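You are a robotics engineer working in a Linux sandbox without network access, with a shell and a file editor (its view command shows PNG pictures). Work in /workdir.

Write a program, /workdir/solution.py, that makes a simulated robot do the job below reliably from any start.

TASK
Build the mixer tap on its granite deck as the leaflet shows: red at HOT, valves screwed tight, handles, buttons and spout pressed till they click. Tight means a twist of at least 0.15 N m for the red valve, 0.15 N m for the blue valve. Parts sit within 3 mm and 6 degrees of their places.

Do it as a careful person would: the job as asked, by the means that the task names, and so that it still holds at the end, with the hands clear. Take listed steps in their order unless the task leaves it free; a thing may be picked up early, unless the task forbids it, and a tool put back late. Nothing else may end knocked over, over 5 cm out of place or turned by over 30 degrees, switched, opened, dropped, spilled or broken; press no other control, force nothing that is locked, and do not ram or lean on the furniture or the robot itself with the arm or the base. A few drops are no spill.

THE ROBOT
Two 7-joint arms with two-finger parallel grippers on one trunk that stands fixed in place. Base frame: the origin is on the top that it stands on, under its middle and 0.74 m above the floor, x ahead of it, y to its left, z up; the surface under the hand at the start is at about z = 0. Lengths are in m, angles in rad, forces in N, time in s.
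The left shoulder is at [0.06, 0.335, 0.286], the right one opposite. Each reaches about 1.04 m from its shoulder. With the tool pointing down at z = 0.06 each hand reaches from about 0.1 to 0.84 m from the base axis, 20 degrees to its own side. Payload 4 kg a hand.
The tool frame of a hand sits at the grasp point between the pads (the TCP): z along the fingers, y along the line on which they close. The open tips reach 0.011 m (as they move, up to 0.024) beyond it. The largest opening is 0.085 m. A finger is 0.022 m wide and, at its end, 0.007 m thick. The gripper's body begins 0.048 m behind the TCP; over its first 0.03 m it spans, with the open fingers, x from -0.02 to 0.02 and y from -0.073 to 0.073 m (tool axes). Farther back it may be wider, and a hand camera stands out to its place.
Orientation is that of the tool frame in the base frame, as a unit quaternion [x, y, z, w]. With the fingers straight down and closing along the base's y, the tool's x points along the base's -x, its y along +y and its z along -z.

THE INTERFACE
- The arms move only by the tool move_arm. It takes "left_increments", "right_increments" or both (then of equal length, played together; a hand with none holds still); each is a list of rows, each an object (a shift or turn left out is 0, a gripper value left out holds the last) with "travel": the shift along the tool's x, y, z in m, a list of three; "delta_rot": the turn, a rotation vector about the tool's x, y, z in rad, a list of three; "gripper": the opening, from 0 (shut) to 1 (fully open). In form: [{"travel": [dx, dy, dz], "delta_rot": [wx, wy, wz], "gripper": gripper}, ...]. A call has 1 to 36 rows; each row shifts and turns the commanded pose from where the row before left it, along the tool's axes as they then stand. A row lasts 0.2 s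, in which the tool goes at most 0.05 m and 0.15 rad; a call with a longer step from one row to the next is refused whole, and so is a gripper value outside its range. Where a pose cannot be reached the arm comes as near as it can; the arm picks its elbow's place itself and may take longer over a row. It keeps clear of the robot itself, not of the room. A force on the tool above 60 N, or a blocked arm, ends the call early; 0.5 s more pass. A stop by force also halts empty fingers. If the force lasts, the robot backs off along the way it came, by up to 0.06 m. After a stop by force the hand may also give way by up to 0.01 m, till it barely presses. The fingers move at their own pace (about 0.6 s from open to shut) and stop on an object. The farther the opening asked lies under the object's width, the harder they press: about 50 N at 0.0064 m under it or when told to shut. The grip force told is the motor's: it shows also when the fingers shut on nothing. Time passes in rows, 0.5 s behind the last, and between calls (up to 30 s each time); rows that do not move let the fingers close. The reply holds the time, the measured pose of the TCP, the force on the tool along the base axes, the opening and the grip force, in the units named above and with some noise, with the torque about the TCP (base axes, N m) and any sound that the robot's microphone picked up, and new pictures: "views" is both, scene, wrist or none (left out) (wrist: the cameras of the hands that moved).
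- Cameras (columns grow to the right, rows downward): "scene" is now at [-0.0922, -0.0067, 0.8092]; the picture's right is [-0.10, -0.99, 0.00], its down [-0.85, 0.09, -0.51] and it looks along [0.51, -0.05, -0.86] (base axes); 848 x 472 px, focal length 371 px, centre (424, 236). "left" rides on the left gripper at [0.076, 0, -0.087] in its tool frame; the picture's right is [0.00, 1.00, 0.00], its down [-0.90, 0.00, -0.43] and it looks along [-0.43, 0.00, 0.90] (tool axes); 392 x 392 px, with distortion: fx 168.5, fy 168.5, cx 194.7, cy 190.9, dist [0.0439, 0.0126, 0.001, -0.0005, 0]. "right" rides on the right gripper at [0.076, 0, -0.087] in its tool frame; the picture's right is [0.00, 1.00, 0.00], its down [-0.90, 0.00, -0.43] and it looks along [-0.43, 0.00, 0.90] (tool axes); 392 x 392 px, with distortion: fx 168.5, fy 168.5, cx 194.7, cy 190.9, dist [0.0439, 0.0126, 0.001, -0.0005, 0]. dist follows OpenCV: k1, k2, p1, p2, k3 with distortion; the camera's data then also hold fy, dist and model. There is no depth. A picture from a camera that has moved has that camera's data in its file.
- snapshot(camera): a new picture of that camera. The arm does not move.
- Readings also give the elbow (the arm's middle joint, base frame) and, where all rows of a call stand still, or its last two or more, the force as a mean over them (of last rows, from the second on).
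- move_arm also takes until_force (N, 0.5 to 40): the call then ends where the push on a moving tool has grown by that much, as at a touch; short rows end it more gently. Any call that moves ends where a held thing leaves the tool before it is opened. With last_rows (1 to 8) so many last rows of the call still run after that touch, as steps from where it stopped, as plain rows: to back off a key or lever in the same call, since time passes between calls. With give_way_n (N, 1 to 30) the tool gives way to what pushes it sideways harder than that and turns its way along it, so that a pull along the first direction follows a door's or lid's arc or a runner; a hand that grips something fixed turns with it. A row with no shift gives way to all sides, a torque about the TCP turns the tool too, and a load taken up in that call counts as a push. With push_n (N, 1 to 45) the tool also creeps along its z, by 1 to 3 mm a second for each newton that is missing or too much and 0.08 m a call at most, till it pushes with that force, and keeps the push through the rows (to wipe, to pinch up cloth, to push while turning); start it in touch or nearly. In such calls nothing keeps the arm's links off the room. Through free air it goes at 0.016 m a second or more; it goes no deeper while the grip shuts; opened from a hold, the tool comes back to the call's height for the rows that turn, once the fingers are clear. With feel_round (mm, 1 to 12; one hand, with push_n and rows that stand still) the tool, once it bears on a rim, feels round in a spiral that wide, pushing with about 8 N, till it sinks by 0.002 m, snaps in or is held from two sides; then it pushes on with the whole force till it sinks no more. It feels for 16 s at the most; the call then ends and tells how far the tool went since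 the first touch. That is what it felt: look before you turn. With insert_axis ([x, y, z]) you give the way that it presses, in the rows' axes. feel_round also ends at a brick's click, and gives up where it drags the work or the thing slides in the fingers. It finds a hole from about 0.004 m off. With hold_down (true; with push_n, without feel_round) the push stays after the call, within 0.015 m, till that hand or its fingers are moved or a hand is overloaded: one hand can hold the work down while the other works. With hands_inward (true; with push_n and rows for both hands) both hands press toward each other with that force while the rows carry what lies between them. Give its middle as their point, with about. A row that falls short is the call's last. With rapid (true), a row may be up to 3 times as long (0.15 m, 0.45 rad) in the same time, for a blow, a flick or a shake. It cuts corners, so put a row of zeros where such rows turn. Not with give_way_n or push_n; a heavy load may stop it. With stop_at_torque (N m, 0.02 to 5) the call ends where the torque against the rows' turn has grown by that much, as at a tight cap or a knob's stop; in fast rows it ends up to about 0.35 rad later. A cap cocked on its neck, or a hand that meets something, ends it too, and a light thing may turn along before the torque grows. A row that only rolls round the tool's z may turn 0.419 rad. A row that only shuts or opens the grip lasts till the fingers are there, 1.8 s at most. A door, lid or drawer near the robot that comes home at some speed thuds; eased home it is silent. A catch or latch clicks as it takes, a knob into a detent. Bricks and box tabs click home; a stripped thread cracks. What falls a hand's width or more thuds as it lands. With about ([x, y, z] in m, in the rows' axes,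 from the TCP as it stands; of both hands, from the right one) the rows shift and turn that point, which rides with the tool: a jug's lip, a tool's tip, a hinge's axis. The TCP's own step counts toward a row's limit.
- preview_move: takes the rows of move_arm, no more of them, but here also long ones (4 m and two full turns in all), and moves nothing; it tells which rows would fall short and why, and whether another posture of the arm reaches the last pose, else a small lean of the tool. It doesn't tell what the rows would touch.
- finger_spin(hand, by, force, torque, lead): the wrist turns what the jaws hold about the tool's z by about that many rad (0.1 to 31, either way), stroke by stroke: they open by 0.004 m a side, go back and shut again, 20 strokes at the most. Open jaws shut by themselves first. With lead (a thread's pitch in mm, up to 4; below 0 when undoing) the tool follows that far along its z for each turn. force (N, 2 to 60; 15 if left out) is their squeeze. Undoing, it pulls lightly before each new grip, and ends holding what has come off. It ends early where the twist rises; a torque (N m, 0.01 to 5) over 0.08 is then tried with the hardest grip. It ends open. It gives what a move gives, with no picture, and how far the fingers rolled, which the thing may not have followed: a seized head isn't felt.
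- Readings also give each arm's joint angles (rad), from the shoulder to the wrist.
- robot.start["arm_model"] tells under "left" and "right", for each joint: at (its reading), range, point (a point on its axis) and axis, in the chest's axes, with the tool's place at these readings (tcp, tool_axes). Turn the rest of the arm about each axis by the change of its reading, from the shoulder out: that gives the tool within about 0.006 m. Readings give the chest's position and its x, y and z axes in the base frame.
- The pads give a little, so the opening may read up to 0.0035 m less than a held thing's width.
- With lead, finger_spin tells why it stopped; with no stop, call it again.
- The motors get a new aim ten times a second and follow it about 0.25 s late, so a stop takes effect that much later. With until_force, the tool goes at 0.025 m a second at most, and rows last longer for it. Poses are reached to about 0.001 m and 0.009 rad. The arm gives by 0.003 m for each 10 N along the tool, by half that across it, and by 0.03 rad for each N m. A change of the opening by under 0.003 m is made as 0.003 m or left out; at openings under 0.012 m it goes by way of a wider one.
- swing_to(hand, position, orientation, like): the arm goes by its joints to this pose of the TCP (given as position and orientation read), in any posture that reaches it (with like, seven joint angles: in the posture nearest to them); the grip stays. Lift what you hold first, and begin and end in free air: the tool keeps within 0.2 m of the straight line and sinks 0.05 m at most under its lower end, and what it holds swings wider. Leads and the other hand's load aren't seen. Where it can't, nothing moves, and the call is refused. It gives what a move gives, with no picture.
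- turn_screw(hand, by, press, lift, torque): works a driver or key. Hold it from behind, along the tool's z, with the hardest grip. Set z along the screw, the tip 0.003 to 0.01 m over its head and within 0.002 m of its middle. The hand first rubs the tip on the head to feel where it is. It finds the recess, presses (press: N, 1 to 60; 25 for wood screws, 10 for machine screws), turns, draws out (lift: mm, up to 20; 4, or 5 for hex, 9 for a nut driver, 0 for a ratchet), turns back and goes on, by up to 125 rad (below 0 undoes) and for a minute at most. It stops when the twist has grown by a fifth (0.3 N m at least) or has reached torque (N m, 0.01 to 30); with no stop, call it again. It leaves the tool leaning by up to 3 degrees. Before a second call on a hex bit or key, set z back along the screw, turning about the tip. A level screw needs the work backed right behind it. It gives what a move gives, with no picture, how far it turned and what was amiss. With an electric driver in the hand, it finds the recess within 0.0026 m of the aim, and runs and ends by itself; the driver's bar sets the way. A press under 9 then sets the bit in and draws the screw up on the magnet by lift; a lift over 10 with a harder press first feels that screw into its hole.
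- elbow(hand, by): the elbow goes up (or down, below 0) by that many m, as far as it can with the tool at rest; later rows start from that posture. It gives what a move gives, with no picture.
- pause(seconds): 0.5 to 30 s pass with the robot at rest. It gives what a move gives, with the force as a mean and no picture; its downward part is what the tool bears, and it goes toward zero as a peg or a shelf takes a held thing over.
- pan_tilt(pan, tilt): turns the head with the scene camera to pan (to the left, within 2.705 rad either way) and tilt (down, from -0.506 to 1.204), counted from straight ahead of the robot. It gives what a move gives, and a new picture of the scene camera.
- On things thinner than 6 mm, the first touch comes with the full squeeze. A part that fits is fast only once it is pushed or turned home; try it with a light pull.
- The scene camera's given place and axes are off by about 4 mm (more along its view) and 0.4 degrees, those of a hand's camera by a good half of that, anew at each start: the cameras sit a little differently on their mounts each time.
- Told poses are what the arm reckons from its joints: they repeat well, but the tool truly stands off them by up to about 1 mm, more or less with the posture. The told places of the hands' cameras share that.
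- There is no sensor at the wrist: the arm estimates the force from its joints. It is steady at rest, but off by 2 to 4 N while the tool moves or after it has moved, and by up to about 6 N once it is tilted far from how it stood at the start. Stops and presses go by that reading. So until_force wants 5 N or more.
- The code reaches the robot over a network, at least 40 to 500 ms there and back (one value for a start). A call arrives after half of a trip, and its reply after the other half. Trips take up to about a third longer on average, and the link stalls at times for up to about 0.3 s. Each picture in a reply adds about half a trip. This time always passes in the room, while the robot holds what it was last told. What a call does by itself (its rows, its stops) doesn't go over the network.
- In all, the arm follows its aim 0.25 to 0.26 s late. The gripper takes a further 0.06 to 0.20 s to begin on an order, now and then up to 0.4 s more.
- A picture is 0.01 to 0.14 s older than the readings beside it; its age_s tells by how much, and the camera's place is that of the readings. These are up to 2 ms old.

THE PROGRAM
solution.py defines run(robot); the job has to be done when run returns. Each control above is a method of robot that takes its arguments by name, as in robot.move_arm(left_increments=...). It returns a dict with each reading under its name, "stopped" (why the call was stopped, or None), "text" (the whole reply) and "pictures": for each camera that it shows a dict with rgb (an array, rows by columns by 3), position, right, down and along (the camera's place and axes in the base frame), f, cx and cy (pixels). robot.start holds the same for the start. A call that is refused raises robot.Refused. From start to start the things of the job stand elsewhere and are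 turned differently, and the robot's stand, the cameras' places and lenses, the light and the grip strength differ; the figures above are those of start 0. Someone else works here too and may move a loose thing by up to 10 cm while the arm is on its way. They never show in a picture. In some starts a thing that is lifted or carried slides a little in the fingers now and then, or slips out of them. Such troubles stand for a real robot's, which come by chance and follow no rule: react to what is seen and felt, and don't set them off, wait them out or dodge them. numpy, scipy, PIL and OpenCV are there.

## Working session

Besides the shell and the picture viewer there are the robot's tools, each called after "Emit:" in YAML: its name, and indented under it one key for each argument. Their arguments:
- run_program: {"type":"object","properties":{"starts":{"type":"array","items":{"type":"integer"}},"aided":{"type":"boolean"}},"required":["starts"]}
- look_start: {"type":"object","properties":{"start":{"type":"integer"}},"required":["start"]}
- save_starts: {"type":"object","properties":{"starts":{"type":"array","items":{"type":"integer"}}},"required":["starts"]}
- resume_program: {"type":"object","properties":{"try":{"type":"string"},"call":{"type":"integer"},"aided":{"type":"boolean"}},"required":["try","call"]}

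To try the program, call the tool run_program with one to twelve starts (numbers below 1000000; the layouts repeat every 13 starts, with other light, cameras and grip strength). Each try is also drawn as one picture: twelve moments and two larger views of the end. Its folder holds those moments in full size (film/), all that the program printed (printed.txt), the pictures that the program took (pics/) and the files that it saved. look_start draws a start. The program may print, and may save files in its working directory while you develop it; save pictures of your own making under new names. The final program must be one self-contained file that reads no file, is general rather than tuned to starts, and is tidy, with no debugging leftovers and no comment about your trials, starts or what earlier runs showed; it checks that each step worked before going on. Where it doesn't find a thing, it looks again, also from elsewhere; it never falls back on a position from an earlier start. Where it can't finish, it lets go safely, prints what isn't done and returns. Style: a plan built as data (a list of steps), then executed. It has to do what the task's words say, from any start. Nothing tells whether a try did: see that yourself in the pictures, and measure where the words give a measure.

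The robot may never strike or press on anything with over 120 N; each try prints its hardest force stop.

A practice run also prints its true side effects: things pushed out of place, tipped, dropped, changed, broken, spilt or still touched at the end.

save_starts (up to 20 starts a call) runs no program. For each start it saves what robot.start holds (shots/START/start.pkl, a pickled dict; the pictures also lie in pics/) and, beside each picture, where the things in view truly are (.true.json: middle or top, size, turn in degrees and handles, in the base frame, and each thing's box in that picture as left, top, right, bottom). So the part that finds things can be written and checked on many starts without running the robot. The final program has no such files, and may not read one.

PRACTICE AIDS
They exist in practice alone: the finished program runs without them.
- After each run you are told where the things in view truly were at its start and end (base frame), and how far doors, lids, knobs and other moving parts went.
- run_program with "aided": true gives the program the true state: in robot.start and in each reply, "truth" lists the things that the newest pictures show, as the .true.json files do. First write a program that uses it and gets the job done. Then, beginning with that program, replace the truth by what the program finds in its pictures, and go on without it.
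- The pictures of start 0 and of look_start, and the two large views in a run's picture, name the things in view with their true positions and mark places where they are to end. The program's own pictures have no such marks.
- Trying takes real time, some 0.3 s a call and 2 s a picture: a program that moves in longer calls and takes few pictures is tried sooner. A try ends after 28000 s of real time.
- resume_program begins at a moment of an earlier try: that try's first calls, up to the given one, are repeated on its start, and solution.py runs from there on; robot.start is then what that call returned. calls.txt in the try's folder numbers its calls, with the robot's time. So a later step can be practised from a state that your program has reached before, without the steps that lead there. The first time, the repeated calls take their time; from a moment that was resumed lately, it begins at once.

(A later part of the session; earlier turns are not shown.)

```bash
cd /workdir; sed -n 1,340p dev/c4_job.py
```

```text
# ----------------------------------------------------------------------------------------------
# The plan, in the leaflet's order. Heights are those of a part's foot over the granite.
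# ----------------------------------------------------------------------------------------------

@dataclass(eq=False)
class Step:
    kind: Kind
    socket: str
    entry: float  # where it meets what it goes on or into
    caught: float  # under which it can only be on its way there
    seat: float  # where it ends
    finish: str = "lay"
    proud: float = 0.0  # how far over its seat it stands before it is screwed or pressed home
    forces: tuple = ()  # with which it is pressed home while it is still held

    def __str__(self):
        return f"{self.kind.name} ({self.socket})"

    def frame(self, deck, height, turn=0.0):
        return deck @ upright((0, SOCKETS[self.socket], height), turn)


PLAN = [
    Step(PLATE, "middle", 0.05, 0.022, 0.0),
    Step(RED_VALVE, "hot", 0.027, 0.0245, 0.015, "screw", 0.007),
    Step(BLUE_VALVE, "cold", 0.027, 0.0245, 0.015, "screw", 0.007),
    Step(ROSETTE, "hot", 0.071, 0.022, 0.01),
    Step(ROSETTE, "cold", 0.071, 0.022, 0.01),
    Step(SHROUD, "hot", 0.071, 0.034, 0.02),
    Step(SHROUD, "cold", 0.071, 0.034, 0.02),
    Step(SLEEVE, "hot", 0.071, 0.063, 0.05),
    Step(SLEEVE, "cold", 0.071, 0.063, 0.05),
    Step(HANDLE, "hot", 0.071, 0.058, 0.05, "click", 0.0015, (26,)),
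    Step(HANDLE, "cold", 0.071, 0.058, 0.05, "click", 0.0015, (26,)),
    Step(RED_BUTTON, "hot", 0.084, 0.081, 0.077, "click", 0.0015, (26,)),
    Step(BLUE_BUTTON, "cold", 0.084, 0.081, 0.077, "click", 0.0015, (26,)),
    Step(COLLAR, "middle", 0.05, 0.018, 0.01),
    Step(BUSH, "middle", 0.05, 0.045, 0.04),
    Step(SPOUT, "middle", 0.05, 0.042, 0.031, "click", 0.002, (26, 33, 40, 50)),
]

THREAD_PITCH = 0.00175
TIGHT = 0.5  # N m
STROKE = 4 * np.pi / 3
HOVER = 0.01
GRIP_LEANS = (0, 0.08, -0.08, 0.16, -0.16, 0.25, -0.25, 0.35, -0.35)
REGRIP_LEANS = np.linspace(-0.75, 1.1, 16)
SWAYS = sorted(grid(pose((-0.0015, 0, 0)), 0.006, 0.0015, 0.0015).reshape(-1, 3), key=lambda sway: norm(sway * (1, 2, 0)))
TRIES = 10
SURVEY_HALF = (0.19, 0.14)
SURVEY_SPOTS = ((0.09, -0.03), (-0.02, 0.04), (-0.07, -0.04))
DECK_COLUMNS = ([(x, y, 0, 0.026) for x in np.linspace(-0.06, 0.06, 4) for y in np.linspace(-0.12, 0.12, 7)]
                + [(0, y, 0.027 if y else 0.05, 0.0145) for y in SOCKETS.values()])
LEAFLET_COLUMNS = [(-0.21, y, 0.27, 0.03) for y in np.linspace(-0.21, 0.21, 12)]


class Setback(Exception):
    """Something went otherwise than planned; the step may be tried again."""


@dataclass
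class Load:
    """A part in the fingers."""
    part: Part
    held: np.ndarray  # its frame in the tool frame
    width: float


def swung(held, foot):
    """The spout's frame in the tool frame once it has swung and slid in the fingers, so that its foot is at `foot`."""
    x, y, z = foot
    pads = carry(inverse(held), (0, 0, 0.012))[2]
    return held @ pose((0, 0, z + pads), (y / pads, -x / pads, 0)) @ pose((0, 0, -pads))


def side_grips(part, floor):
    """Grips at the waist of a fallen part that lies on the level `floor`, and how the hand can turn it with them.

    Gives their cost, the tool's pose on the part, and the part's frame as it is set down over the origin.
    """
    kind, body, axis = part.kind, BODIES[part.kind], part.frame[:3, 2]
    to_top = np.arctan2(axis[1], axis[0])
    yaws = [to_top, to_top + np.pi] + [yaw_of(part.frame) + yaw for yaw in kind.grip_yaws if abs(axis[2]) > 0.9]
    for yaw, lean, tilt in itertools.product(yaws, REGRIP_LEANS, (0, body.lying)):
        tool = tool_down(carry(part.frame, body.waist * UP), yaw) @ pose(turn=(0, lean, 0))
        x, y, endwise = abs(tool[:3, 1] @ part.frame[:3, :3])
        pitch = np.arctan2(np.cross(UP, axis) @ tool[:3, 1], axis[2])
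        landing_lean = lean + np.copysign(tilt, pitch) - pitch
        on_spokes = kind is HANDLE and abs(x - y) > 0.35
        if endwise > 0.2 or on_spokes or not REGRIP_LEANS[0] <= landing_lean <= REGRIP_LEANS[-1]:
            continue
        turned = tool_down((0, 0, 0), 0) @ pose(turn=(0, landing_lean, 0))
        landed = turned @ inverse(tool) @ part.frame
        tips = 0.008 * tool[:3, 2]
        for up, room, slant in ((UP, tool[2, 3] - floor - 0.0015, lean),
                                (tool[:3, :3] @ turned[2, :3], 0.001 - body.lowest(landed), landing_lean)):
            tips += max(0.011 * abs(np.sin(slant)) - tips @ up - room, 0) * up
        shallow = max(0.004 + tips[2] - 0.011 * abs(np.sin(lean)), 0)
        still_to_do = 0 if not tilt else 4 if axis[2] < -0.4 else 6
        cost = still_to_do + 600 * shallow + lean ** 2 + landing_lean ** 2 * (8 if kind is HANDLE and not tilt else 1)
        grasp = inverse(part.frame) @ shifted(tool, tips) @ pose((0, 0, -tip_depth(kind.width)))
        yield cost, grasp, shifted(landed, -np.append(carry(landed, kind.middle)[:2], body.lowest(landed)))


class Job:
    def __init__(self, robot):
        self.robot = robot
        self.hands = [Hand(robot, side) for side in ("left", "right")]
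        self.hand = self.load = self.deck = self.speckle = self.mats = self.facing = None
        self.loose, self.done = [], []
        self.last_seen = {}  # for each kind, where a part of it was before it went missing
        self.felt = []  # columns at which the fingers have met something unseen

    # ---- The room

    def head_view(self, pan=0.0):
        self.use(None)
        picture = self.robot.pan_tilt(pan=pan, tilt=0.95)["pictures"]["scene"]
        return View(picture, camera_frame(picture))

    def overview(self):
        for pan in (0.0, -0.3, 0.3):
            view = self.head_view(pan)
            deck = find_deck(view)
            mats = None if deck is None else find_mats(view, deck)
            if mats:
                return deck, mats
        raise Setback("the deck and the mats are not in sight")

    def known(self):
        return self.loose + [Part(step.kind, step.frame(self.deck, step.seat)) for step in self.done]

    def columns(self, but=None):
        """All that a hand has to keep clear of."""
        cold, hot = (mat[:3, 3] for mat in self.mats)
        row = upright((cold + hot) / 2, np.arctan2(*(cold - hot)[:2] * (-1, 1)))
        return np.vstack([carry_columns(self.deck, DECK_COLUMNS), carry_columns(row, LEAFLET_COLUMNS)]
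                         + [part.columns for part in self.known() if part is not but])

    def around(self, step):
        """The columns that stand up round a socket."""
        columns = self.columns()
        apart = norm(columns[:, :2] - step.frame(self.deck, 0)[:2, 3], axis=1)
        return columns[(apart > 0.01) & (columns[:, 2] > self.deck[2, 3] + 0.012)]

    def outline(self, width=FULL_WIDTH, kind=None, held=None):
        if self.load:
            width, kind, held = self.hand.width, self.load.part.kind, self.load.held
        load = [] if kind is None else [carry_columns(held, kind.feet), carry_columns(held, kind.bulk)]
        return np.vstack([hand_outline(width), *load])

    # ---- Moving about

    def use(self, hand):
        """Work with one hand, the other parked. A hand's camera is calibrated when it is first needed."""
        if self.hand not in (None, hand):
            self.hand.park()
        self.hand = hand
        if hand and not hand.calibrated:
            self.learn_deck()

    def hand_for(self, *frames):
        def strain(hand):
            spans = [norm(frame[:2, 3] - hand.shoulder[:2]) for frame in frames]
            return max(max(spans) - 0.62, 0.3 - min(spans), 0) + 0.05 * (hand is not self.hand)
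        return min(self.hands, key=strain)

    def look_from(self, *choices, width=None):
        """A view from the first of these poses that the arm can get to, raised where it has to be."""
        outline, columns = self.outline(), self.columns()
        for tool in choices:
            tool = lifted_clear(self.hand.in_reach(lifted_clear(tool, outline, columns)), outline, columns)
            way = self.hand.route(tool, outline, columns)
            if abs(self.hand.roll(tool)) < ROLL_RANGE and self.hand.can_follow(way):
                return self.hand.look(*way, width=width)
        raise Setback("the arm can't get to where it has to look from")

    def look_down(self, spot, yaw, z=0.2):
        """A view with the camera over a spot, headed as nearly along `yaw` as the arm allows."""
        yaws = yaw + np.array([0, np.pi, 0.6, -0.6, 1.2, -1.2, 1.8, -1.8])
        return self.look_from(*(tool_down((*(spot + CAMERA_BEHIND * heading(turned))[:2], z), turned) for turned in yaws),
                              width=None if self.load else FULL_WIDTH)

    # ---- The deck

    def learn_deck(self):
        hand = self.hand
        views = []
        for y, z, yaw, tilt in ((0.04, 0.2, 0, (0, 0)), (0.09, 0.08, 0, (0, 0)), (-0.09, 0.08, 0, (0, 0)),
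                                (0, 0.08, -0.5, (0, 0)), (0, 0.08, 0.5, (0, 0)), (0, 0.08, 1.5, (0, 0)),
                                (0, 0.095, 0.5, (0.3, 0)), (0, 0.095, 0, (-0.3, 0)), (0, 0.095, 0, (0, 0.3)),
                                (0, 0.095, 0, (0, -0.3))):
            tools = [self.deck @ tool_down((0, y * hand.sign, z), hand.sign * (side + yaw)) @ pose(turn=(*tilt, 0))
                     for side in (np.pi / 2, -np.pi / 2)]
            views.append(self.look_from(*tools, width=FULL_WIDTH))
        found = calibrate(views, hand.mount, self.deck)
        if found is None:
            raise Setback("the views of the granite don't agree")
        hand.mount, deck = found
        if self.speckle is None:
            fit, speckle = map_deck([view.with_mount(hand.mount) for view in views], deck)
            note("deck", show(fit.frame), round(fit.support, 2))
            if fit.support < 0.35:
                raise Setback("the deck's sockets are not seen")
            self.deck, self.speckle = fit.frame, speckle
        hand.calibrated = True

    def sight_deck(self, view):
        """Set the deck where a view shows it. Tells how far that is from where it was thought to be."""
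        for within in (0.006, 0.03):
            seen = register(view, self.deck, self.speckle, within)
            if seen is not None:
                note("deck", show(inverse(self.deck) @ seen))
                before, self.deck = self.deck, raised_to(seen, self.deck[2, 3])
                return norm(carry(before, (0, 0.1, 0)) - carry(self.deck, (0, 0.1, 0)))
        return None

    def seek_deck(self):
        hand = self.hand
        for _ in range(2):
            if self.sight_deck(self.look_down(self.deck[:3, 3], yaw_of(hand.aim), 0.24)) is not None:
                return
            self.deck = raised_to(self.overview()[0], self.deck[2, 3])
            self.use(hand)
        raise Setback("the deck is not found")

    # ---- Finding the parts

    def missing(self):
        kinds = [step.kind for step in PLAN if step not in self.done]
        for part in self.loose:
            kinds.remove(part.kind)
        return kinds

    def lose(self, part, frame):
        self.loose = [other for other in self.loose if other is not part]
        self.last_seen[part.kind] = Part(part.kind, frame).middle

    def survey(self, area):
        self.use(self.hand_for(area, self.deck))
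        outward = np.copysign(1, carry(inverse(self.deck), area[:3, 3])[1])
        return [self.look_down(carry(area, (x, y * outward, 0)), yaw_of(area) + outward * np.pi / 2)
                for x, y in SURVEY_SPOTS]

    def prepare(self):
        for hand in self.hands:
            hand.park()
        self.deck, self.mats = self.overview()
        guesses = [part for mat in self.mats for part in guess_parts(self.survey(mat), mat, SURVEY_HALF, self.missing())]
        self.loose += choose_parts(guesses, self.missing(), self.loose)
        note("found", [(p.kind.name, mm(p.frame[:2, 3]).round().tolist(), round(float(p.score), 2)) for p in self.loose], "missing", [k.name for k in self.missing()])

    def study(self, kind, spot):
        """A part near a spot on the bench or the deck, from close views all round; None if there is none."""
        self.use(self.hand_for(pose(spot), self.deck))
        outline, columns, views = self.outline(), self.columns(), []
        height = np.clip(kind.height, 0.03, 0.06) + 0.04
        for yaws in self.hand.bearing(spot) + np.add.outer((-2.0, -0.7, 0.7, 2.0), (0, 0.4, -0.4)):
            tools = [lifted_clear(tool_down(spot - 0.02 * heading(yaw) + height * UP, yaw), outline, columns) for yaw in yaws]
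            tools.sort(key=lambda tool: hidden(carry(tool, self.hand.mount[:3, 3]), spot + [0.03 * UP], columns)[0])
            with suppress(Setback):
                views.append(self.look_from(*tools, width=FULL_WIDTH).whole())
        stubs = carry(self.deck, [(0, y, z) for y in SOCKETS.values() for z in (0.012, 0.024, 0.036)])
        taken = np.vstack([stubs, *(part.middle for part in self.known())])
        part = find_resting(views, spot, kind, taken) if len(views) > 1 else None
        note("study", mm(spot), len(views), part and (round(part.score, 2), round(np.degrees(tilt_of(part.frame))), mm(part.middle), truth_note(self, kind, part.frame)))
        return part if part and part.score > BODIES[kind].clear else None

    def search_area(self, kind, area):
        """A part that stands or lies in an area of the bench, or on the deck; None if there is none."""
        views, on_deck = self.survey(area), area[2, 3] > MAT_TOP
        levels = np.add(self.deck[2, 3], (0, PLATE.height)) if on_deck else (None, MAT_TOP, 0.0)
        standing = choose_parts(guess_parts(views, area, SURVEY_HALF, [kind], levels), [kind], self.known())
        if standing and kind in (PLATE, SPOUT):
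            return standing[0]
        if on_deck:
            spots = list(carry(self.deck, [(x, y, 0) for x in (-0.045, 0.045) for y in SOCKETS.values()]))
        else:
            spots = odd_spots(views, area, SURVEY_HALF, self.columns(), min(kind.width, 0.03))
        spots = [self.ground(part.middle) for part in standing] + spots
        note("spots", mm(area[:3, 3]), [(mm(p.middle), round(p.score, 2)) for p in standing], [mm(p) for p in spots])
        return next(filter(None, (self.study(kind, spot) for spot in spots if kind in BODIES)), None)

    def ground(self, point):
        """The point of the deck or the bench under a point."""
        over_deck = (abs(carry(inverse(self.deck), point)[:2]) < DECK_HALF).all()
        return np.append(point[:2], self.deck[2, 3] * over_deck)

    def search(self, kind):
        """A part that is not where it was, looked for from where it was last seen outward."""
        flanks = [raised_to(self.deck @ pose((0, y, 0)), 0) for y in (-0.2, 0.2)]
        areas = self.mats + flanks + [self.deck] + [mat @ pose((0, y, 0)) for mat in self.mats for y in (-0.15, 0.15)]
        if kind in self.last_seen:
            last = self.ground(self.last_seen[kind])
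            if kind not in (PLATE, SPOUT) and (part := self.study(kind, last)):
                return part
            areas.sort(key=lambda area: norm(area[:2, 3] - last[:2]))
            if not last[2]:
                areas.insert(0, upright(last, yaw_of(self.deck)))
        for area in areas:
            with suppress(Setback):
                if part := self.search_area(kind, area):
                    return part
        raise Setback(f"the {kind.name} is not found")

    def recover(self, kind):
        """Find a missing part and, if it has fallen over, set it up again."""
        for _ in range(4):
            part = self.search(kind)
            self.loose.append(part)
            if kind is SPOUT:
                return
            if tilt_of(part.frame) < LEVEL_WITHIN:
                levels = np.array([0, MAT_TOP, kind.stored, self.deck[2, 3], self.deck[2, 3] + PLATE.height])
                level = levels[abs(levels - part.frame[2, 3]).argmin()]
                part.frame = upright(part.frame[:3, 3], yaw_of(part.frame))
                if abs(level - part.frame[2, 3]) < 0.003:
                    part.frame[2, 3] = level
                return
            try:
                self.turn_up(part)
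            except Setback:
                self.lose(part, part.frame)
                raise
        raise Setback(f"the {kind.name} does not stay upright")

    def inspect(self, part, grasp):
        """Set a part's frame from close views, ending with the open fingers over it. Tells whether it is there."""
        kind, hand = part.kind, self.hand
        opening = kind.width + 0.016
        if kind is SPOUT:
            middle = carry(part.frame, (ARCH_RADIUS, 0, 0))
            views = [self.look_down(middle + side * part.frame[:3, 1], yaw_of(part.frame) - np.sign(side) * np.pi / 2, 0.19).whole()
                     for side in (-0.07, 0.07)]
            spread, reaches = SPOUT_SPREAD, (0.004, 0.002, 0.0012, 0.0008)
        else:
            views = [self.look_from(*(raised_to(part.frame @ grasp @ pose((x, y, 0)), 0.1 + part.frame[2, 3])
                                      for x, y in ((-0.06, 0.03), (-0.06, -0.03), (0, 0.05), (0, -0.05))))]
```

```bash
cd /workdir; sed -n 340,680p dev/c4_job.py
```

```text
                                      for x, y in ((-0.06, 0.03), (-0.06, -0.03), (0, 0.05), (0, -0.05))))]
            spread, reaches = (0.005, 0.005, 0.0003, 0, 0, 0.05 if kind.marks else 0), (0.003, 0.002, 0.0012, 0.0008)
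        fit = fit_edges(views, part.frame, kind.edges, spread, reaches)
        note("A", show(inverse(part.frame) @ fit.frame), round(fit.support, 2))
        if fit.support < 0.27:
            return False
        part.frame = fit.frame
        hover = shifted(part.frame @ grasp, (kind.height - kind.tips + HOVER) * UP)
        way = hand.route(hover, self.outline(opening), self.columns(but=part))
        views.append(hand.look(*way, width=opening).whole())
        last = fit_edges(views[-1:], part.frame, kind.edges, np.minimum(spread, 0.002))
        fit = fit_edges(views, part.frame, kind.edges, np.minimum(spread, (0.002,) * 3 + (0.02,) * 3))
        note("B", show(inverse(part.frame) @ last.frame), round(last.support, 2), "AB", show(inverse(part.frame) @ fit.frame), round(fit.support, 2))
        part.frame = fit.frame
        return last.support > 0.2

    # ---- Choosing how to carry a part

    def transfers(self, part, step):
        """Ways to take a part to its place: their cost, the hand, the tool's pose on the part, the part's new frame."""
        kind = part.kind
        others, round_socket = np.vstack([self.columns(but=part), *self.felt]), self.around(step)
        outline = hand_outline(kind.width + 0.016)
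        for hand, yaw, lean in itertools.product(self.hands, kind.grip_yaws, GRIP_LEANS):
            grasp = leaning((0, 0, kind.tips + 0.011 * abs(lean)), yaw, lean, kind.width)
            taking = hand.strain(part.frame @ grasp, outline, others, kind.height - kind.tips + HOVER)
            if taking == np.inf:
                continue
            turns = np.linspace(0, 2 * np.pi, kind.symmetry or 12, endpoint=False)
            placing, turn = min((hand.strain(step.frame(self.deck, step.seat, turn) @ grasp, outline, round_socket,
                                             step.entry - step.seat + HOVER) + 0.4 * np.cos(turn + yaw) ** 2, turn)
                                for turn in turns)
            yield taking + placing + 4 * abs(lean), hand, grasp, step.frame(self.deck, step.seat, turn)

    def regrips(self, part, spots):
        """Ways to set a fallen part down upright, or else lying in the open, in the form of `transfers`."""
        kind, body = part.kind, BODIES[part.kind]
        others, outline = np.vstack([self.columns(but=part), *self.felt]), hand_outline(kind.width + 0.016)
        floor = max(body.lowest(part.frame), MAT_TOP * on_mat(part.middle, self.mats, 0.008))
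        picks = [(cost + hand.strain(part.frame @ grasp, outline, others, 0.05), hand, grasp, landed)
                 for cost, grasp, landed in side_grips(part, floor) for hand in self.hands]
        for cost, hand, grasp, landed in sorted(picks, key=lambda pick: pick[0])[:16]:
            for (spot, room), yaw in itertools.product(spots, np.arange(12) * np.pi / 6):
                frame = upright(spot, yaw) @ landed
                tools = [frame @ grasp]
                if tilt_of(frame) > 0.3:
                    to_top = np.arctan2(frame[1, 2], frame[0, 2])
                    tools += [leaning(spot + 0.018 * UP, to_top, lean, kind.width) for lean in (1.0, -0.6)]
                cramped = 60 * max(kind.bulk[0][3] + 0.025 - room, 0) + norm(spot - part.middle)
                yield cost + cramped + sum(hand.strain(tool, outline, others, 0.05) for tool in tools), hand, grasp, frame

    def choose(self, part, ways):
        """The best of the ways to carry a part that the arm can follow."""
        def cost(way):
            return way[0] + 0.4 * (way[1] is not self.hand) + 1.0 * (not way[1].calibrated)

        columns = self.columns(but=part)
        for strain, hand, grasp, frame in sorted((way for way in ways if way[0] < 20), key=cost)[:40]:
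            self.use(hand)
            taken, outline = part.frame @ grasp, self.outline(part.kind.width, part.kind, inverse(grasp))
            if hand.can_follow(hand.route(taken, self.outline(), columns) + hand.route(frame @ grasp, outline, columns, taken)):
                note("plan", hand.side, "cost", round(strain, 2), "lean", round(taken[2, 0], 2), round((frame @ grasp)[2, 0], 2), "to tilt", round(np.degrees(tilt_of(frame))), mm(frame[:3, 3]), "room", mm(clearance(taken, hand_outline(part.kind.width + 0.016), columns)))
                return grasp, frame
        raise Setback(f"no hand can carry the {part.kind.name}")

    # ---- Handling

    def holds(self):
        return abs(self.hand.width - self.load.width) < 0.003

    def take(self, part, grasp):
        hand, goal = self.hand, part.frame @ grasp
        if hand.steer(shifted(goal, 0.004 * UP), step=0.005, until_force=10):
            hand.steer(goal)
        elif (hand.tool - goal)[2, 3] > 0.006:
            self.felt.append(carry_columns(hand.tool, hand_outline(hand.width)[FINGERTIPS]) + (0, 0, 0.002, 0))
            hand.rise(0.05)
            self.lose(part, part.frame)
            raise Setback("the fingers met something on their way down")
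        held = inverse(hand.tool) @ part.frame
        hand.grip(0)
        self.lose(part, part.frame)
        self.load = Load(part, shifted(held, (0, -carry(held, (0, 0, part.kind.tips + 0.005))[1], 0)), hand.width)
        if abs(hand.width - part.kind.width) > (0.005 if tilt_of(part.frame) < LEVEL_WITHIN else 0.01):
            self.let_go()
            raise Setback("the fingers did not close on it as they should")
        hand.rise(0.03)
        if not self.holds():
            raise Setback("it slipped in the fingers")

    def let_go(self, rise=0.05):
        kind, self.load = self.load.part.kind, None
        self.hand.grip(FULL_WIDTH if kind is SPOUT else max(self.hand.width, kind.width) + 0.016)
        self.hand.rise(max(kind.height - kind.tips + HOVER + 0.01, rise), still=1, views="wrist")

    def set_down(self, frame):
        """Stand the held part at a frame, by touch. Where it then rests is left to be seen."""
        hand, part = self.hand, self.load.part
        tool = frame @ inverse(self.load.held)
        hand.move(*hand.route(shifted(tool, 0.03 * UP), self.outline(), self.columns()))
        if hand.width > 0.003:
            hand.steer(shifted(tool, -0.003 * UP), step=0.004, until_force=5)
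            self.lose(part, frame)
        self.let_go()

    def put_back(self):
        if self.hand.width > 0.003:
            self.set_down(self.load.part.frame)
        else:
            self.let_go()

    def turn_up(self, part):
        grasp, frame = self.choose(part, self.regrips(part, bare_spots(self.head_view(), self.mats)))
        hand, opening = self.hand, part.kind.width + 0.018
        hand.move(*hand.route(shifted(part.frame @ grasp, 0.05 * UP), self.outline(), self.columns()), width=opening)
        self.take(part, grasp)
        self.set_down(frame)

    def fetch(self, step):
        """Take a part for a step in hand. Tells how it is to be turned in its place."""
        for kind in sorted(self.missing(), key=lambda kind: -kind.height):
            self.recover(kind)
        part = max((part for part in self.loose if part.kind is step.kind),
                   key=lambda part: carry(inverse(self.deck), part.middle)[0])
        if step.kind is SPOUT:
            for hand in self.hands:
                if not hand.calibrated:
                    self.use(hand)
        grasp, frame = self.choose(part, self.transfers(part, step))
        turn = yaw_of(inverse(self.deck) @ frame)
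        if not self.inspect(part, grasp):
            self.lose(part, part.frame)
            raise Setback("it is not where it was")
        note("truth", truth_note(self, step.kind, part.frame))
        self.take(part, grasp)
        return turn

    # ---- Fitting

    def height(self):
        """That of the held part's foot over the granite."""
        return (self.hand.tool @ self.load.held)[2, 3] - self.deck[2, 3]

    def other_hand(self):
        return next(hand for hand in self.hands if hand is not self.hand)

    def watch_spigot(self, step):
        """Show the spout to the other hand's camera, which sees how it hangs in the fingers."""
        hand, other, load = self.hand, self.other_hand(), self.load
        shown = hand.in_reach(step.frame(self.deck, 0.16) @ inverse(load.held))
        hand.move(*hand.route(shown, self.outline(), self.columns()))
        for lean, aside in itertools.product((1.25, 1.05, 0.85), (0.45, 0.3, 0.15, 0.6, 0)):
            yaw = other.sign * (np.pi / 2 - aside)
            watching = self.deck @ tool_down(0.13 * heading(yaw) + 0.115 * UP, yaw) @ pose(turn=(0, lean, 0))
            way = [other.in_reach(shifted(watching @ pose((0, 0, -0.05)), 0.1 * UP)), watching]
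            if other.reaches(watching) and other.can_follow(way):
                break
        else:
            note("no watch")
            return
        view = other.look(*way, width=FULL_WIDTH)
        other.move(way[0])
        other.park()
        deck, frame = register(view, self.deck, self.speckle), hand.tool @ load.held
        foot = find_spigot(view if deck is None else view.moved(self.deck @ inverse(deck)), frame)
        note("watch", lean, aside, None if deck is None else show(inverse(self.deck) @ deck), None if foot is None else mm(carry(inverse(frame), foot)), truth_note(self, SPOUT, frame))
        if foot is not None:
            load.held = swung(load.held, carry(inverse(frame), foot) * (1, 0, 1))

    def hover(self, step, turn):
        """Bring the held part over its place, with the deck in sight. Tells whether it is still held."""
        hand = self.hand
        for _ in range(4):
            over = step.frame(self.deck, step.entry + HOVER, turn) @ inverse(self.load.held)
            view = hand.look(*hand.route(over, self.outline(), self.columns()))
            if not self.holds():
                return False
            moved = self.sight_deck(view)
            if moved is None:
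                self.seek_deck()
            elif moved < 0.004:
                return True
        raise Setback("the deck is not where it is looked for")

    def lower(self, step, turn):
        """Lower the held part on its place until it touches. Tells whether it has gone in."""
        def at(height):
            return step.frame(self.deck, height, turn) @ inverse(self.load.held)

        self.hand.steer(at(step.entry + 0.002), step=0.005)
        self.hand.steer(at(step.entry + 0.001))
        self.hand.steer(at(step.seat - 0.004), step=0.004, until_force=6)
        note("foot", mm(self.height()))
        return self.height() < step.caught

    def feel_in(self, step, turn):
        """Feel for the way in. The spout would swing in the fingers if it rubbed, so it is dabbed on."""
        if step.kind is not SPOUT:
            self.hand.push(10, 3, feel_round=5)
            note("felt", mm(self.height()))
            return self.height() < step.caught
        held = self.load.held
        for sway in SWAYS:
            self.load.held = swung(held, sway)
            if self.lower(step, turn):
                note("felt", mm(sway))
                return True
        self.load.held = held
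        return False

    def insert(self, step, turn):
        """Bring the held part into its place. Tells whether it stayed in the fingers on the way."""
        for _ in range(3):
            if step.kind is SPOUT and self.hover(step, turn):
                self.watch_spigot(step)
            if not self.hover(step, turn):
                return False
            if self.lower(step, turn) or self.feel_in(step, turn):
                return self.holds()
            self.hand.rise(step.entry + HOVER - self.height())
        raise Setback("it does not go into its place")

    def press(self, step, force, along=0.0):
        """Press on a part in its place with the fingertips. Tells how far over its seat it then stands."""
        hand, kind = self.hand, step.kind
        opening, level = kind.shoulder
        turn = self.facing
        lean = -0.5 * np.cos(turn) if kind is SPOUT else 0

        def tips_at(height):
            tips = carry(step.frame(self.deck, height + level + 0.01 * abs(lean)), (0, along, 0))
            return leaning(tips, yaw_of(self.deck) + turn, lean, opening)

        near = tips_at(step.caught + 0.004 + 0.15 * abs(along))
        back = near @ pose((0, 0, -max(kind.height - level, step.entry - step.caught - level, 0) - HOVER))
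        hand.move(*hand.route(back, self.outline(), self.columns()), width=opening + 0.03 * (kind is SPOUT))
        hand.move(near, step=0.015)
        hand.grip(opening)
        hand.steer(tips_at(step.seat - 0.004), step=0.003, until_force=6)
        note("touched", mm((hand.tool - tips_at(0))[2, 3]))
        hand.bear(force)
        proud = (hand.tool - tips_at(step.seat))[2, 3]
        note("pressed", mm(proud))
        hand.move(near, width=opening + 0.03 * (kind is SPOUT))
        hand.move(back, step=0.015)
        return proud

    def seen_in_place(self, step):
        view = self.hand.view()
        self.sight_deck(view)
        spread = (0.0005, 0.0005, 0.002, 0, 0, 0.05 if step.kind.marks else 0)
        fit = fit_edges([view.whole()], step.frame(self.deck, step.seat + step.proud), step.kind.edges, spread)
        note("seen", round(fit.support, 2))
        return fit.support > 0.22

    def place(self, step):
        """Bring a part to its place and leave it there. Tells how far over its seat it stands."""
        turn = self.fetch(step)
        hand, hand.heard = self.hand, ""
        arrived = self.insert(step, turn)
        self.facing = yaw_of(hand.tool) - yaw_of(self.deck)
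        if not arrived:
            fell = hand.width < 0.003
            self.put_back()
            if fell and self.seen_in_place(step) and (proud := self.press(step, 8)) > -0.004:
                return proud
            raise Setback("it slipped out of the fingers")
        for force in step.forces:
            if "snap" not in hand.heard:
                hand.bear(force)
        proud = self.height() - step.seat
        note("proud", mm(proud))
        self.let_go(0)
        if not self.seen_in_place(step) and (proud := self.press(step, 8)) < -0.006:
            raise Setback("it is not in its place")
        return proud

    def lay(self, step, proud):
        """See that a part lies right down. The plate, which may wedge aslant, is pressed at both ends."""
        ends = (SOCKETS["hot"], SOCKETS["cold"]) if step.kind is PLATE else (0,)
        for force in (14, 20, 26):
            if proud > 0.002:
                proud = max(self.press(step, force, along) for along in ends)
        if proud > 0.002:
            raise Setback("it does not lie down")

    def click(self, step, _):
        for force in (34, 40, 50):
            if "snap" not in self.hand.heard:
                self.press(step, force)
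        if "snap" not in self.hand.heard:
            raise Setback("it does not click")

    def screw(self, step, _):
        kind = step.kind
        opening, above = kind.width + 0.016, kind.height - kind.tips + HOVER

        def stroke_start(hand, turned):
            height = max(step.seat + step.proud - THREAD_PITCH * turned / (2 * np.pi), step.seat)
            tcp = step.frame(self.deck, height + kind.tips + tip_depth(kind.width))[:3, 3]
            return tool_down(tcp, hand.bearing(tcp) + STROKE / 2)

        self.use(min(self.hands, key=lambda hand: (not hand.reaches(stroke_start(hand, 0)), hand is not self.hand)))
        hand, turned = self.hand, 0.0
        over = hand.in_reach(shifted(stroke_start(hand, 0), above * UP))
        hand.move(*hand.route(over, self.outline(), self.columns()), width=opening)
        for _ in range(12):
            start = stroke_start(hand, turned)
            hand.move(*hand.route(start, self.outline(opening), self.around(step)), step=0.015)
            hand.steer(start)
            reply = hand.control("finger_spin", by=STROKE, force=15, torque=TIGHT, lead=THREAD_PITCH * 1000)
            turned += reply["fingers rolled"]
            hand.grip(opening)
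            if reply["stopped"]:
                break
        note("turned", round(turned, 1))
        hand.rise(above)
        self.facing = hand.bearing(hand.tool[:3, 3]) - yaw_of(self.deck)
        if "torque" not in (reply["stopped"] or ""):
            raise Setback("it does not come tight")
        if turned * THREAD_PITCH / (2 * np.pi) < step.proud - 0.001 and self.press(step, 8) > 0.002:
            raise Setback("it is tight before it is home")

    def carry_out(self, step):
        proud, self.felt = None, []
        for _ in range(TRIES):
            try:
                if self.load:
                    self.put_back()
                if proud is None:
                    proud = self.place(step)
                getattr(self, step.finish)(step, proud)
                self.done.append(step)
                return
            except (Setback, self.robot.Refused) as setback:
                note("SETBACK", setback)
                trouble = setback
        raise Setback(f"{step}: {trouble}")
```

```bash
cd /workdir; cat dev/c2_parts.py dev/c1b_scene.py
```

```text
# ----------------------------------------------------------------------------------------------
# The parts. A part's frame lies in the middle of its foot, with z up.
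# ----------------------------------------------------------------------------------------------

MAT_TOP = 0.009
LEVEL_WITHIN = 0.1  # the tilt up to which a part counts as standing
ARCH_RADIUS = 0.045
TUBE_RADIUS = 0.0105
SPOUT_LEAN = pose(turn=(0, 0.05, 0))  # its weight tips it so far in its stand
SPOUT_SPREAD = (0.008, 0.008, 0.001, 0.003, 0.005, 0.1)
SPIGOT = Tube(np.outer(np.linspace(0.003, 0.012, 16), UP), 0.0087, -BRASS)


@dataclass(eq=False)
class Kind:
    name: str
    bulk: list  # upright columns that contain it: x, y, top, radius
    stored: float  # height of its foot over the bench as it is laid out
    rings: list  # edges that look the same however it is turned
    width: float  # between the fingers
    tips: float  # height of the fingertips over its foot
    shoulder: tuple  # where the fingertips can press on it: their opening, and the height over its foot
    marks: Edge = None  # the edge that tells how it is turned
    symmetry: int = 0  # in how many turns it looks the same; 0 for a round part
    grip_yaws: tuple = tuple(np.radians(np.arange(0, 360, 30)))  # the hand's headings on it
    tint: np.ndarray = None

    @property
    def edges(self):
        return self.rings + ([self.marks] if self.marks else [])

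    @property
    def height(self):
        return max(column[2] for column in self.bulk)

    @property
    def feet(self):
        return np.multiply(self.bulk, (1, 1, 0, 1))

    @property
    def middle(self):
        return np.array([np.mean(self.bulk, 0)[0], 0, self.height / 2])


@dataclass(eq=False)
class Part:
    kind: Kind
    frame: np.ndarray
    score: float = 0.0

    @property
    def middle(self):
        return carry(self.frame, self.kind.middle)

    @property
    def columns(self):
        columns = carry_columns(self.frame, self.kind.bulk)
        if tilt_of(self.frame) > LEVEL_WITHIN:
            columns = np.vstack([carry_columns(self.frame, self.kind.feet), columns])
            columns[:, 2] += columns[:, 3] * np.sin(tilt_of(self.frame))
        return columns


def carry_columns(frame, columns):
    columns = np.array(columns)
    return np.column_stack([carry(frame, columns[:, :3]), columns[:, 3]])


def ring(name, height, radius, top_radii, width, tips):
    rims = [circle(size, height) for size in top_radii]
    return Kind(name, [(0, 0, height, radius)], MAT_TOP, rims, width, tips, (2 * top_radii[0] + 0.003, height))


def valve(name, tint):
    return Kind(name, [(0, 0, 0.028, 0.0142), (0, 0, 0.056, 0.004)], 0.012, [circle(0.0107, 0.028, -tint)],
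                0.0265, 0.015, (0.012, 0.028), grip_yaws=tuple(np.radians(np.arange(30, 360, 60))), tint=tint)


def button(name, tint):
    rim = circle(0.0105, 0.014, -tint - GREY)
    return Kind(name, [(0, 0, 0.016, 0.011)], 0.0108, [rim], 0.022, 0.0085, (0, 0.0155), tint=tint)


def plate():
    hole = circle(0.015, 0.01, y=SOCKETS["cold"])
    return Kind("cover plate", [(0, y, 0.01, 0.03) for y in np.linspace(-0.1, 0.1, 9)], 0.017, [circle(0.0131, 0.01)],
                0.056, 0.001, (0.034, 0.01), repeated(hole.points, hole.across, 2), 2, (np.pi / 2, -np.pi / 2))


def handle():
    across = heading(np.linspace(-2.2, 2.2, 13))
    knobs = repeated(across * 0.0055 + (0.0238, 0, 0.028), across, 4)
    return Kind("cross handle", [(0, 0, 0.0335, 0.029)], MAT_TOP, [circle(0.006, 0.033), circle(0.0133, 0.033)],
                0.0365, 0.012, (0.013, 0.033), knobs, 4, tuple(np.radians([45, 135, 225, 315])))


def spout():
    """Its x runs from the stem to the outlet."""
    bend = np.linspace(0, np.pi, 36)
    arch = np.stack([ARCH_RADIUS * (1 - np.cos(bend)), 0 * bend, 0.104 + ARCH_RADIUS * np.sin(bend)], 1)
    line = np.vstack([np.outer(np.arange(0.042, 0.103, 0.004), UP), arch])
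    bulk = [(x, 0, z + TUBE_RADIUS, TUBE_RADIUS) for x, _, z in arch[::4]] + [(0, 0, 0.032, 0.02)]
    return Kind("spout", bulk, 0.012, [], 2 * TUBE_RADIUS, 0.095, (0.024, 0.029), Tube(line, TUBE_RADIUS), 1, (0, np.pi))


PLATE, HANDLE, SPOUT = plate(), handle(), spout()
RED_VALVE, BLUE_VALVE = valve("red valve", RED), valve("blue valve", BLUE)
RED_BUTTON, BLUE_BUTTON = button("red button", RED), button("blue button", BLUE)
ROSETTE = ring("rosette", 0.01, 0.026, (0.0153, 0.0235), 0.052, 0.0015)
SHROUD = ring("shroud", 0.03, 0.0205, (0.0045, 0.0145), 0.041, 0.002)
SLEEVE = ring("sleeve", 0.016, 0.0075, (0.004, 0.0075), 0.015, 0.003)
COLLAR = ring("collar", 0.03, 0.021, (0.0132, 0.0197), 0.041, 0.012)
BUSH = ring("bush", 0.01, 0.0185, (0.0134, 0.018), 0.0368, 0.0015)


def hue(views, frame, kind):
    """How much redder than blue (or the other way round, as its kind asks) the top of a coloured part is."""
    points = carry(frame, kind.rings[0].points * (0.7, 0.7, 1))[None]
    colours = np.vstack([colour[seen] for colour, seen in (view.whole().sample(points) for view in views)])
    warm = np.sum(colours[:, 0] - colours[:, 2]) / max(np.sum(colours) / 3, 1)
    return warm * np.sign(kind.tint[0])


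def ring_guesses(views, area, half, kind):
    for point, score in peaks(*ring_scores(views, area, half, kind.rings), 6):
        frame = upright(point, yaw_of(area))
        if kind.marks:
            frame, marked = best_turn(views, frame, kind.marks, 2 * np.pi / kind.symmetry)
            score = (score + 2 * marked) / 2.2
        if kind.tint is None or hue(views, frame, kind) > 0:
            yield Part(kind, frame, score)


def spout_guesses(views, area, half):
    """Tries the spout's outline all over the area, turned about the crest of its arch."""
    views = [view.whole() for view in views]
    crests = grid(area, *np.subtract(half, 0.02), 0.005).reshape(-1, 3)
    sketch = Tube(SPOUT.marks.points[3::4], TUBE_RADIUS)
    guesses = []
    for yaw in np.radians(np.arange(0, 360, 10)):
        frames = np.tile(upright((0, 0, 0), yaw) @ SPOUT_LEAN, (len(crests), 1, 1))
        frames[:, :3, 3] = crests - ARCH_RADIUS * heading(yaw)
        scores = edge_scores(views, frames, sketch, 0.004)
        guesses += [(score, upright(foot, yaw) @ SPOUT_LEAN) for foot, score in peaks(frames[:, :3, 3], scores, 4)]
    for _, frame in sorted(guesses, key=lambda guess: -guess[0])[:30]:
        frame = fit_edges(views, frame, SPOUT.edges, SPOUT_SPREAD, (0.005, 0.003, 0.0015, 0.001)).frame
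        yield Part(SPOUT, frame, 1.3 * edge_scores(views, frame[None], SPOUT.marks, 0.0015)[0])


def find_spigot(view, frame):
    """The foot of a spout that hangs at about `frame`, from a side view of its brass spigot; None if not seen."""
    points = grid(frame @ pose((0, 0, 0.0065), (np.pi / 2, 0, 0)), 0.045, 0.035, 0.001)
    colours, seen = view.sample(points)
    brass = seen * ramp((colours[..., 1] - colours[..., 2]) / (colours.sum(2) + 15), 0.1, 0.22)
    middle, _ = next(peaks(points, blur(cv2.blur(brass, (17, 19)) - cv2.blur(brass, (25, 27)), 1), 1))
    guess = shifted(frame, middle - carry(frame, (0, 0, 0.0065)))
    fit = fit_edges([view], guess, [SPIGOT], (0.003, 0, 0, 0, 0, 0))
    return fit.frame[:3, 3] if fit.support > 0.5 else None


def guess_parts(views, area, half, kinds, levels=(None,)):
    """Parts that may stand in an area: as they are laid out, or with their feet at the given levels."""
    guesses = []
    for kind in dict.fromkeys(kinds):
        for level in levels:
            plane = raised_to(area, kind.stored if level is None else level)
            guesses += spout_guesses(views, plane, half) if kind is SPOUT else ring_guesses(views, plane, half, kind)
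    return guesses


def choose_parts(guesses, wanted, known):
    """The best guesses for the wanted kinds (a list, with repeats) that stand clear of each other and the known."""
    wanted, found = list(wanted), []
    for guess in sorted(guesses, key=lambda part: -part.score):
        if guess.score > 0.55 and guess.kind in wanted and not any(overlap(guess, part) for part in known + found):
            wanted.remove(guess.kind)
            found.append(guess)
    return found


def overlap(first, second):
    a, b = (part.columns[-1:] if part.kind is SPOUT else part.columns for part in (first, second))
    return (norm(a[:, None, :2] - b[:, :2], axis=2) < 0.8 * (a[:, None, 3] + b[:, 3])).any()


# ----------------------------------------------------------------------------------------------
# The deck and the mats in the head's picture
# ----------------------------------------------------------------------------------------------

BENCH = pose((0.45, 0, 0))
BENCH_HALF = (0.5, 0.75)
BENCH_STEP = 0.003
MAT_HALF = (0.15, 0.10)


def from_above(view, z):
    points = grid(raised_to(BENCH, z), *BENCH_HALF, BENCH_STEP)
    colours, seen = view.sample(points)
    return points, np.maximum(colours, 0) + 5, seen


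def box_mean(layer, yaw, middle, half):
    """For each place of a frame turned by `yaw`: the layer's mean over a box given in that frame."""
    size = norm(middle) + norm(half)
    local = grid(upright((0, 0, 0), -yaw), size, size, BENCH_STEP)[..., :2] - middle
    box = (abs(local) <= half).all(2).astype(np.float32)
    return cv2.filter2D(layer, -1, box / box.sum(), borderType=cv2.BORDER_CONSTANT)


def best_frame(points, yaws, scores):
    turn, row, column = np.unravel_index(np.argmax(scores), np.shape(scores))
    return upright(points[row, column], yaws[turn]), scores[turn][row, column]


def find_deck(view):
    """Speckled grey stone with a red and a blue label along one side; None if there is none."""
    points, colours, seen = from_above(view, DECK_TOP)
    grey = colours.mean(2)
    shade = colours / grey[..., None]
    rough = blur(abs(np.log(grey) - blur(np.log(grey), 1.5)), 1.5)
    stone = seen * ramp(rough, 0.03, 0.07) * ramp(blur(shade[..., 0] - shade[..., 2], 1.5), 0.35, 0.2)
    red, blue = seen * ramp(shade @ RED, 0.25, 0.6), seen * ramp(shade @ BLUE, 0.2, 0.5)
    yaws = np.radians(np.arange(0, 360, 3))
    scores = [box_mean(stone, yaw, (0, 0), DECK_HALF)
              * np.sqrt(np.maximum(box_mean(red, yaw, (0.066, SOCKETS["hot"]), (0.009, 0.022))
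                                   * box_mean(blue, yaw, (0.066, SOCKETS["cold"]), (0.009, 0.022)), 0))
              for yaw in yaws]
    deck, score = best_frame(points, yaws, scores)
    return deck if score > 0.12 else None


def find_mats(view, deck):
    """The dark brown mats on the COLD and the HOT side of the deck; None unless both are seen."""
    points, colours, seen = from_above(view, MAT_TOP)
    grey = colours.mean(2)
    warm = (colours[..., 0] - colours[..., 2]) / grey
    local = carry(inverse(deck), points)
    near = seen & (abs(local[..., 0]) < 0.2) & (abs(local[..., 1]) < 0.45)
    wood = np.percentile(grey[near], 75)
    brown = seen * ramp(grey / wood, 0.9, 0.7) * ramp(blur(warm, 1) / np.percentile(warm[near], 75), 0.15, 0.4)
    yaws = yaw_of(deck) + np.radians(np.arange(-90, 90, 3))
    scores = np.array([box_mean(brown, yaw, (0, 0), MAT_HALF) - box_mean(brown, yaw, (0, 0), np.add(MAT_HALF, 0.03))
                       for yaw in yaws])
    sides = [(local[..., 1] * sign > 0.1) & (norm(local, axis=2) < 0.55) for sign in (1, -1)]
    found = [best_frame(points, yaws, scores * side) for side in sides]
    return [mat for mat, _ in found] if min(score for _, score in found) > 0.08 else None
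```

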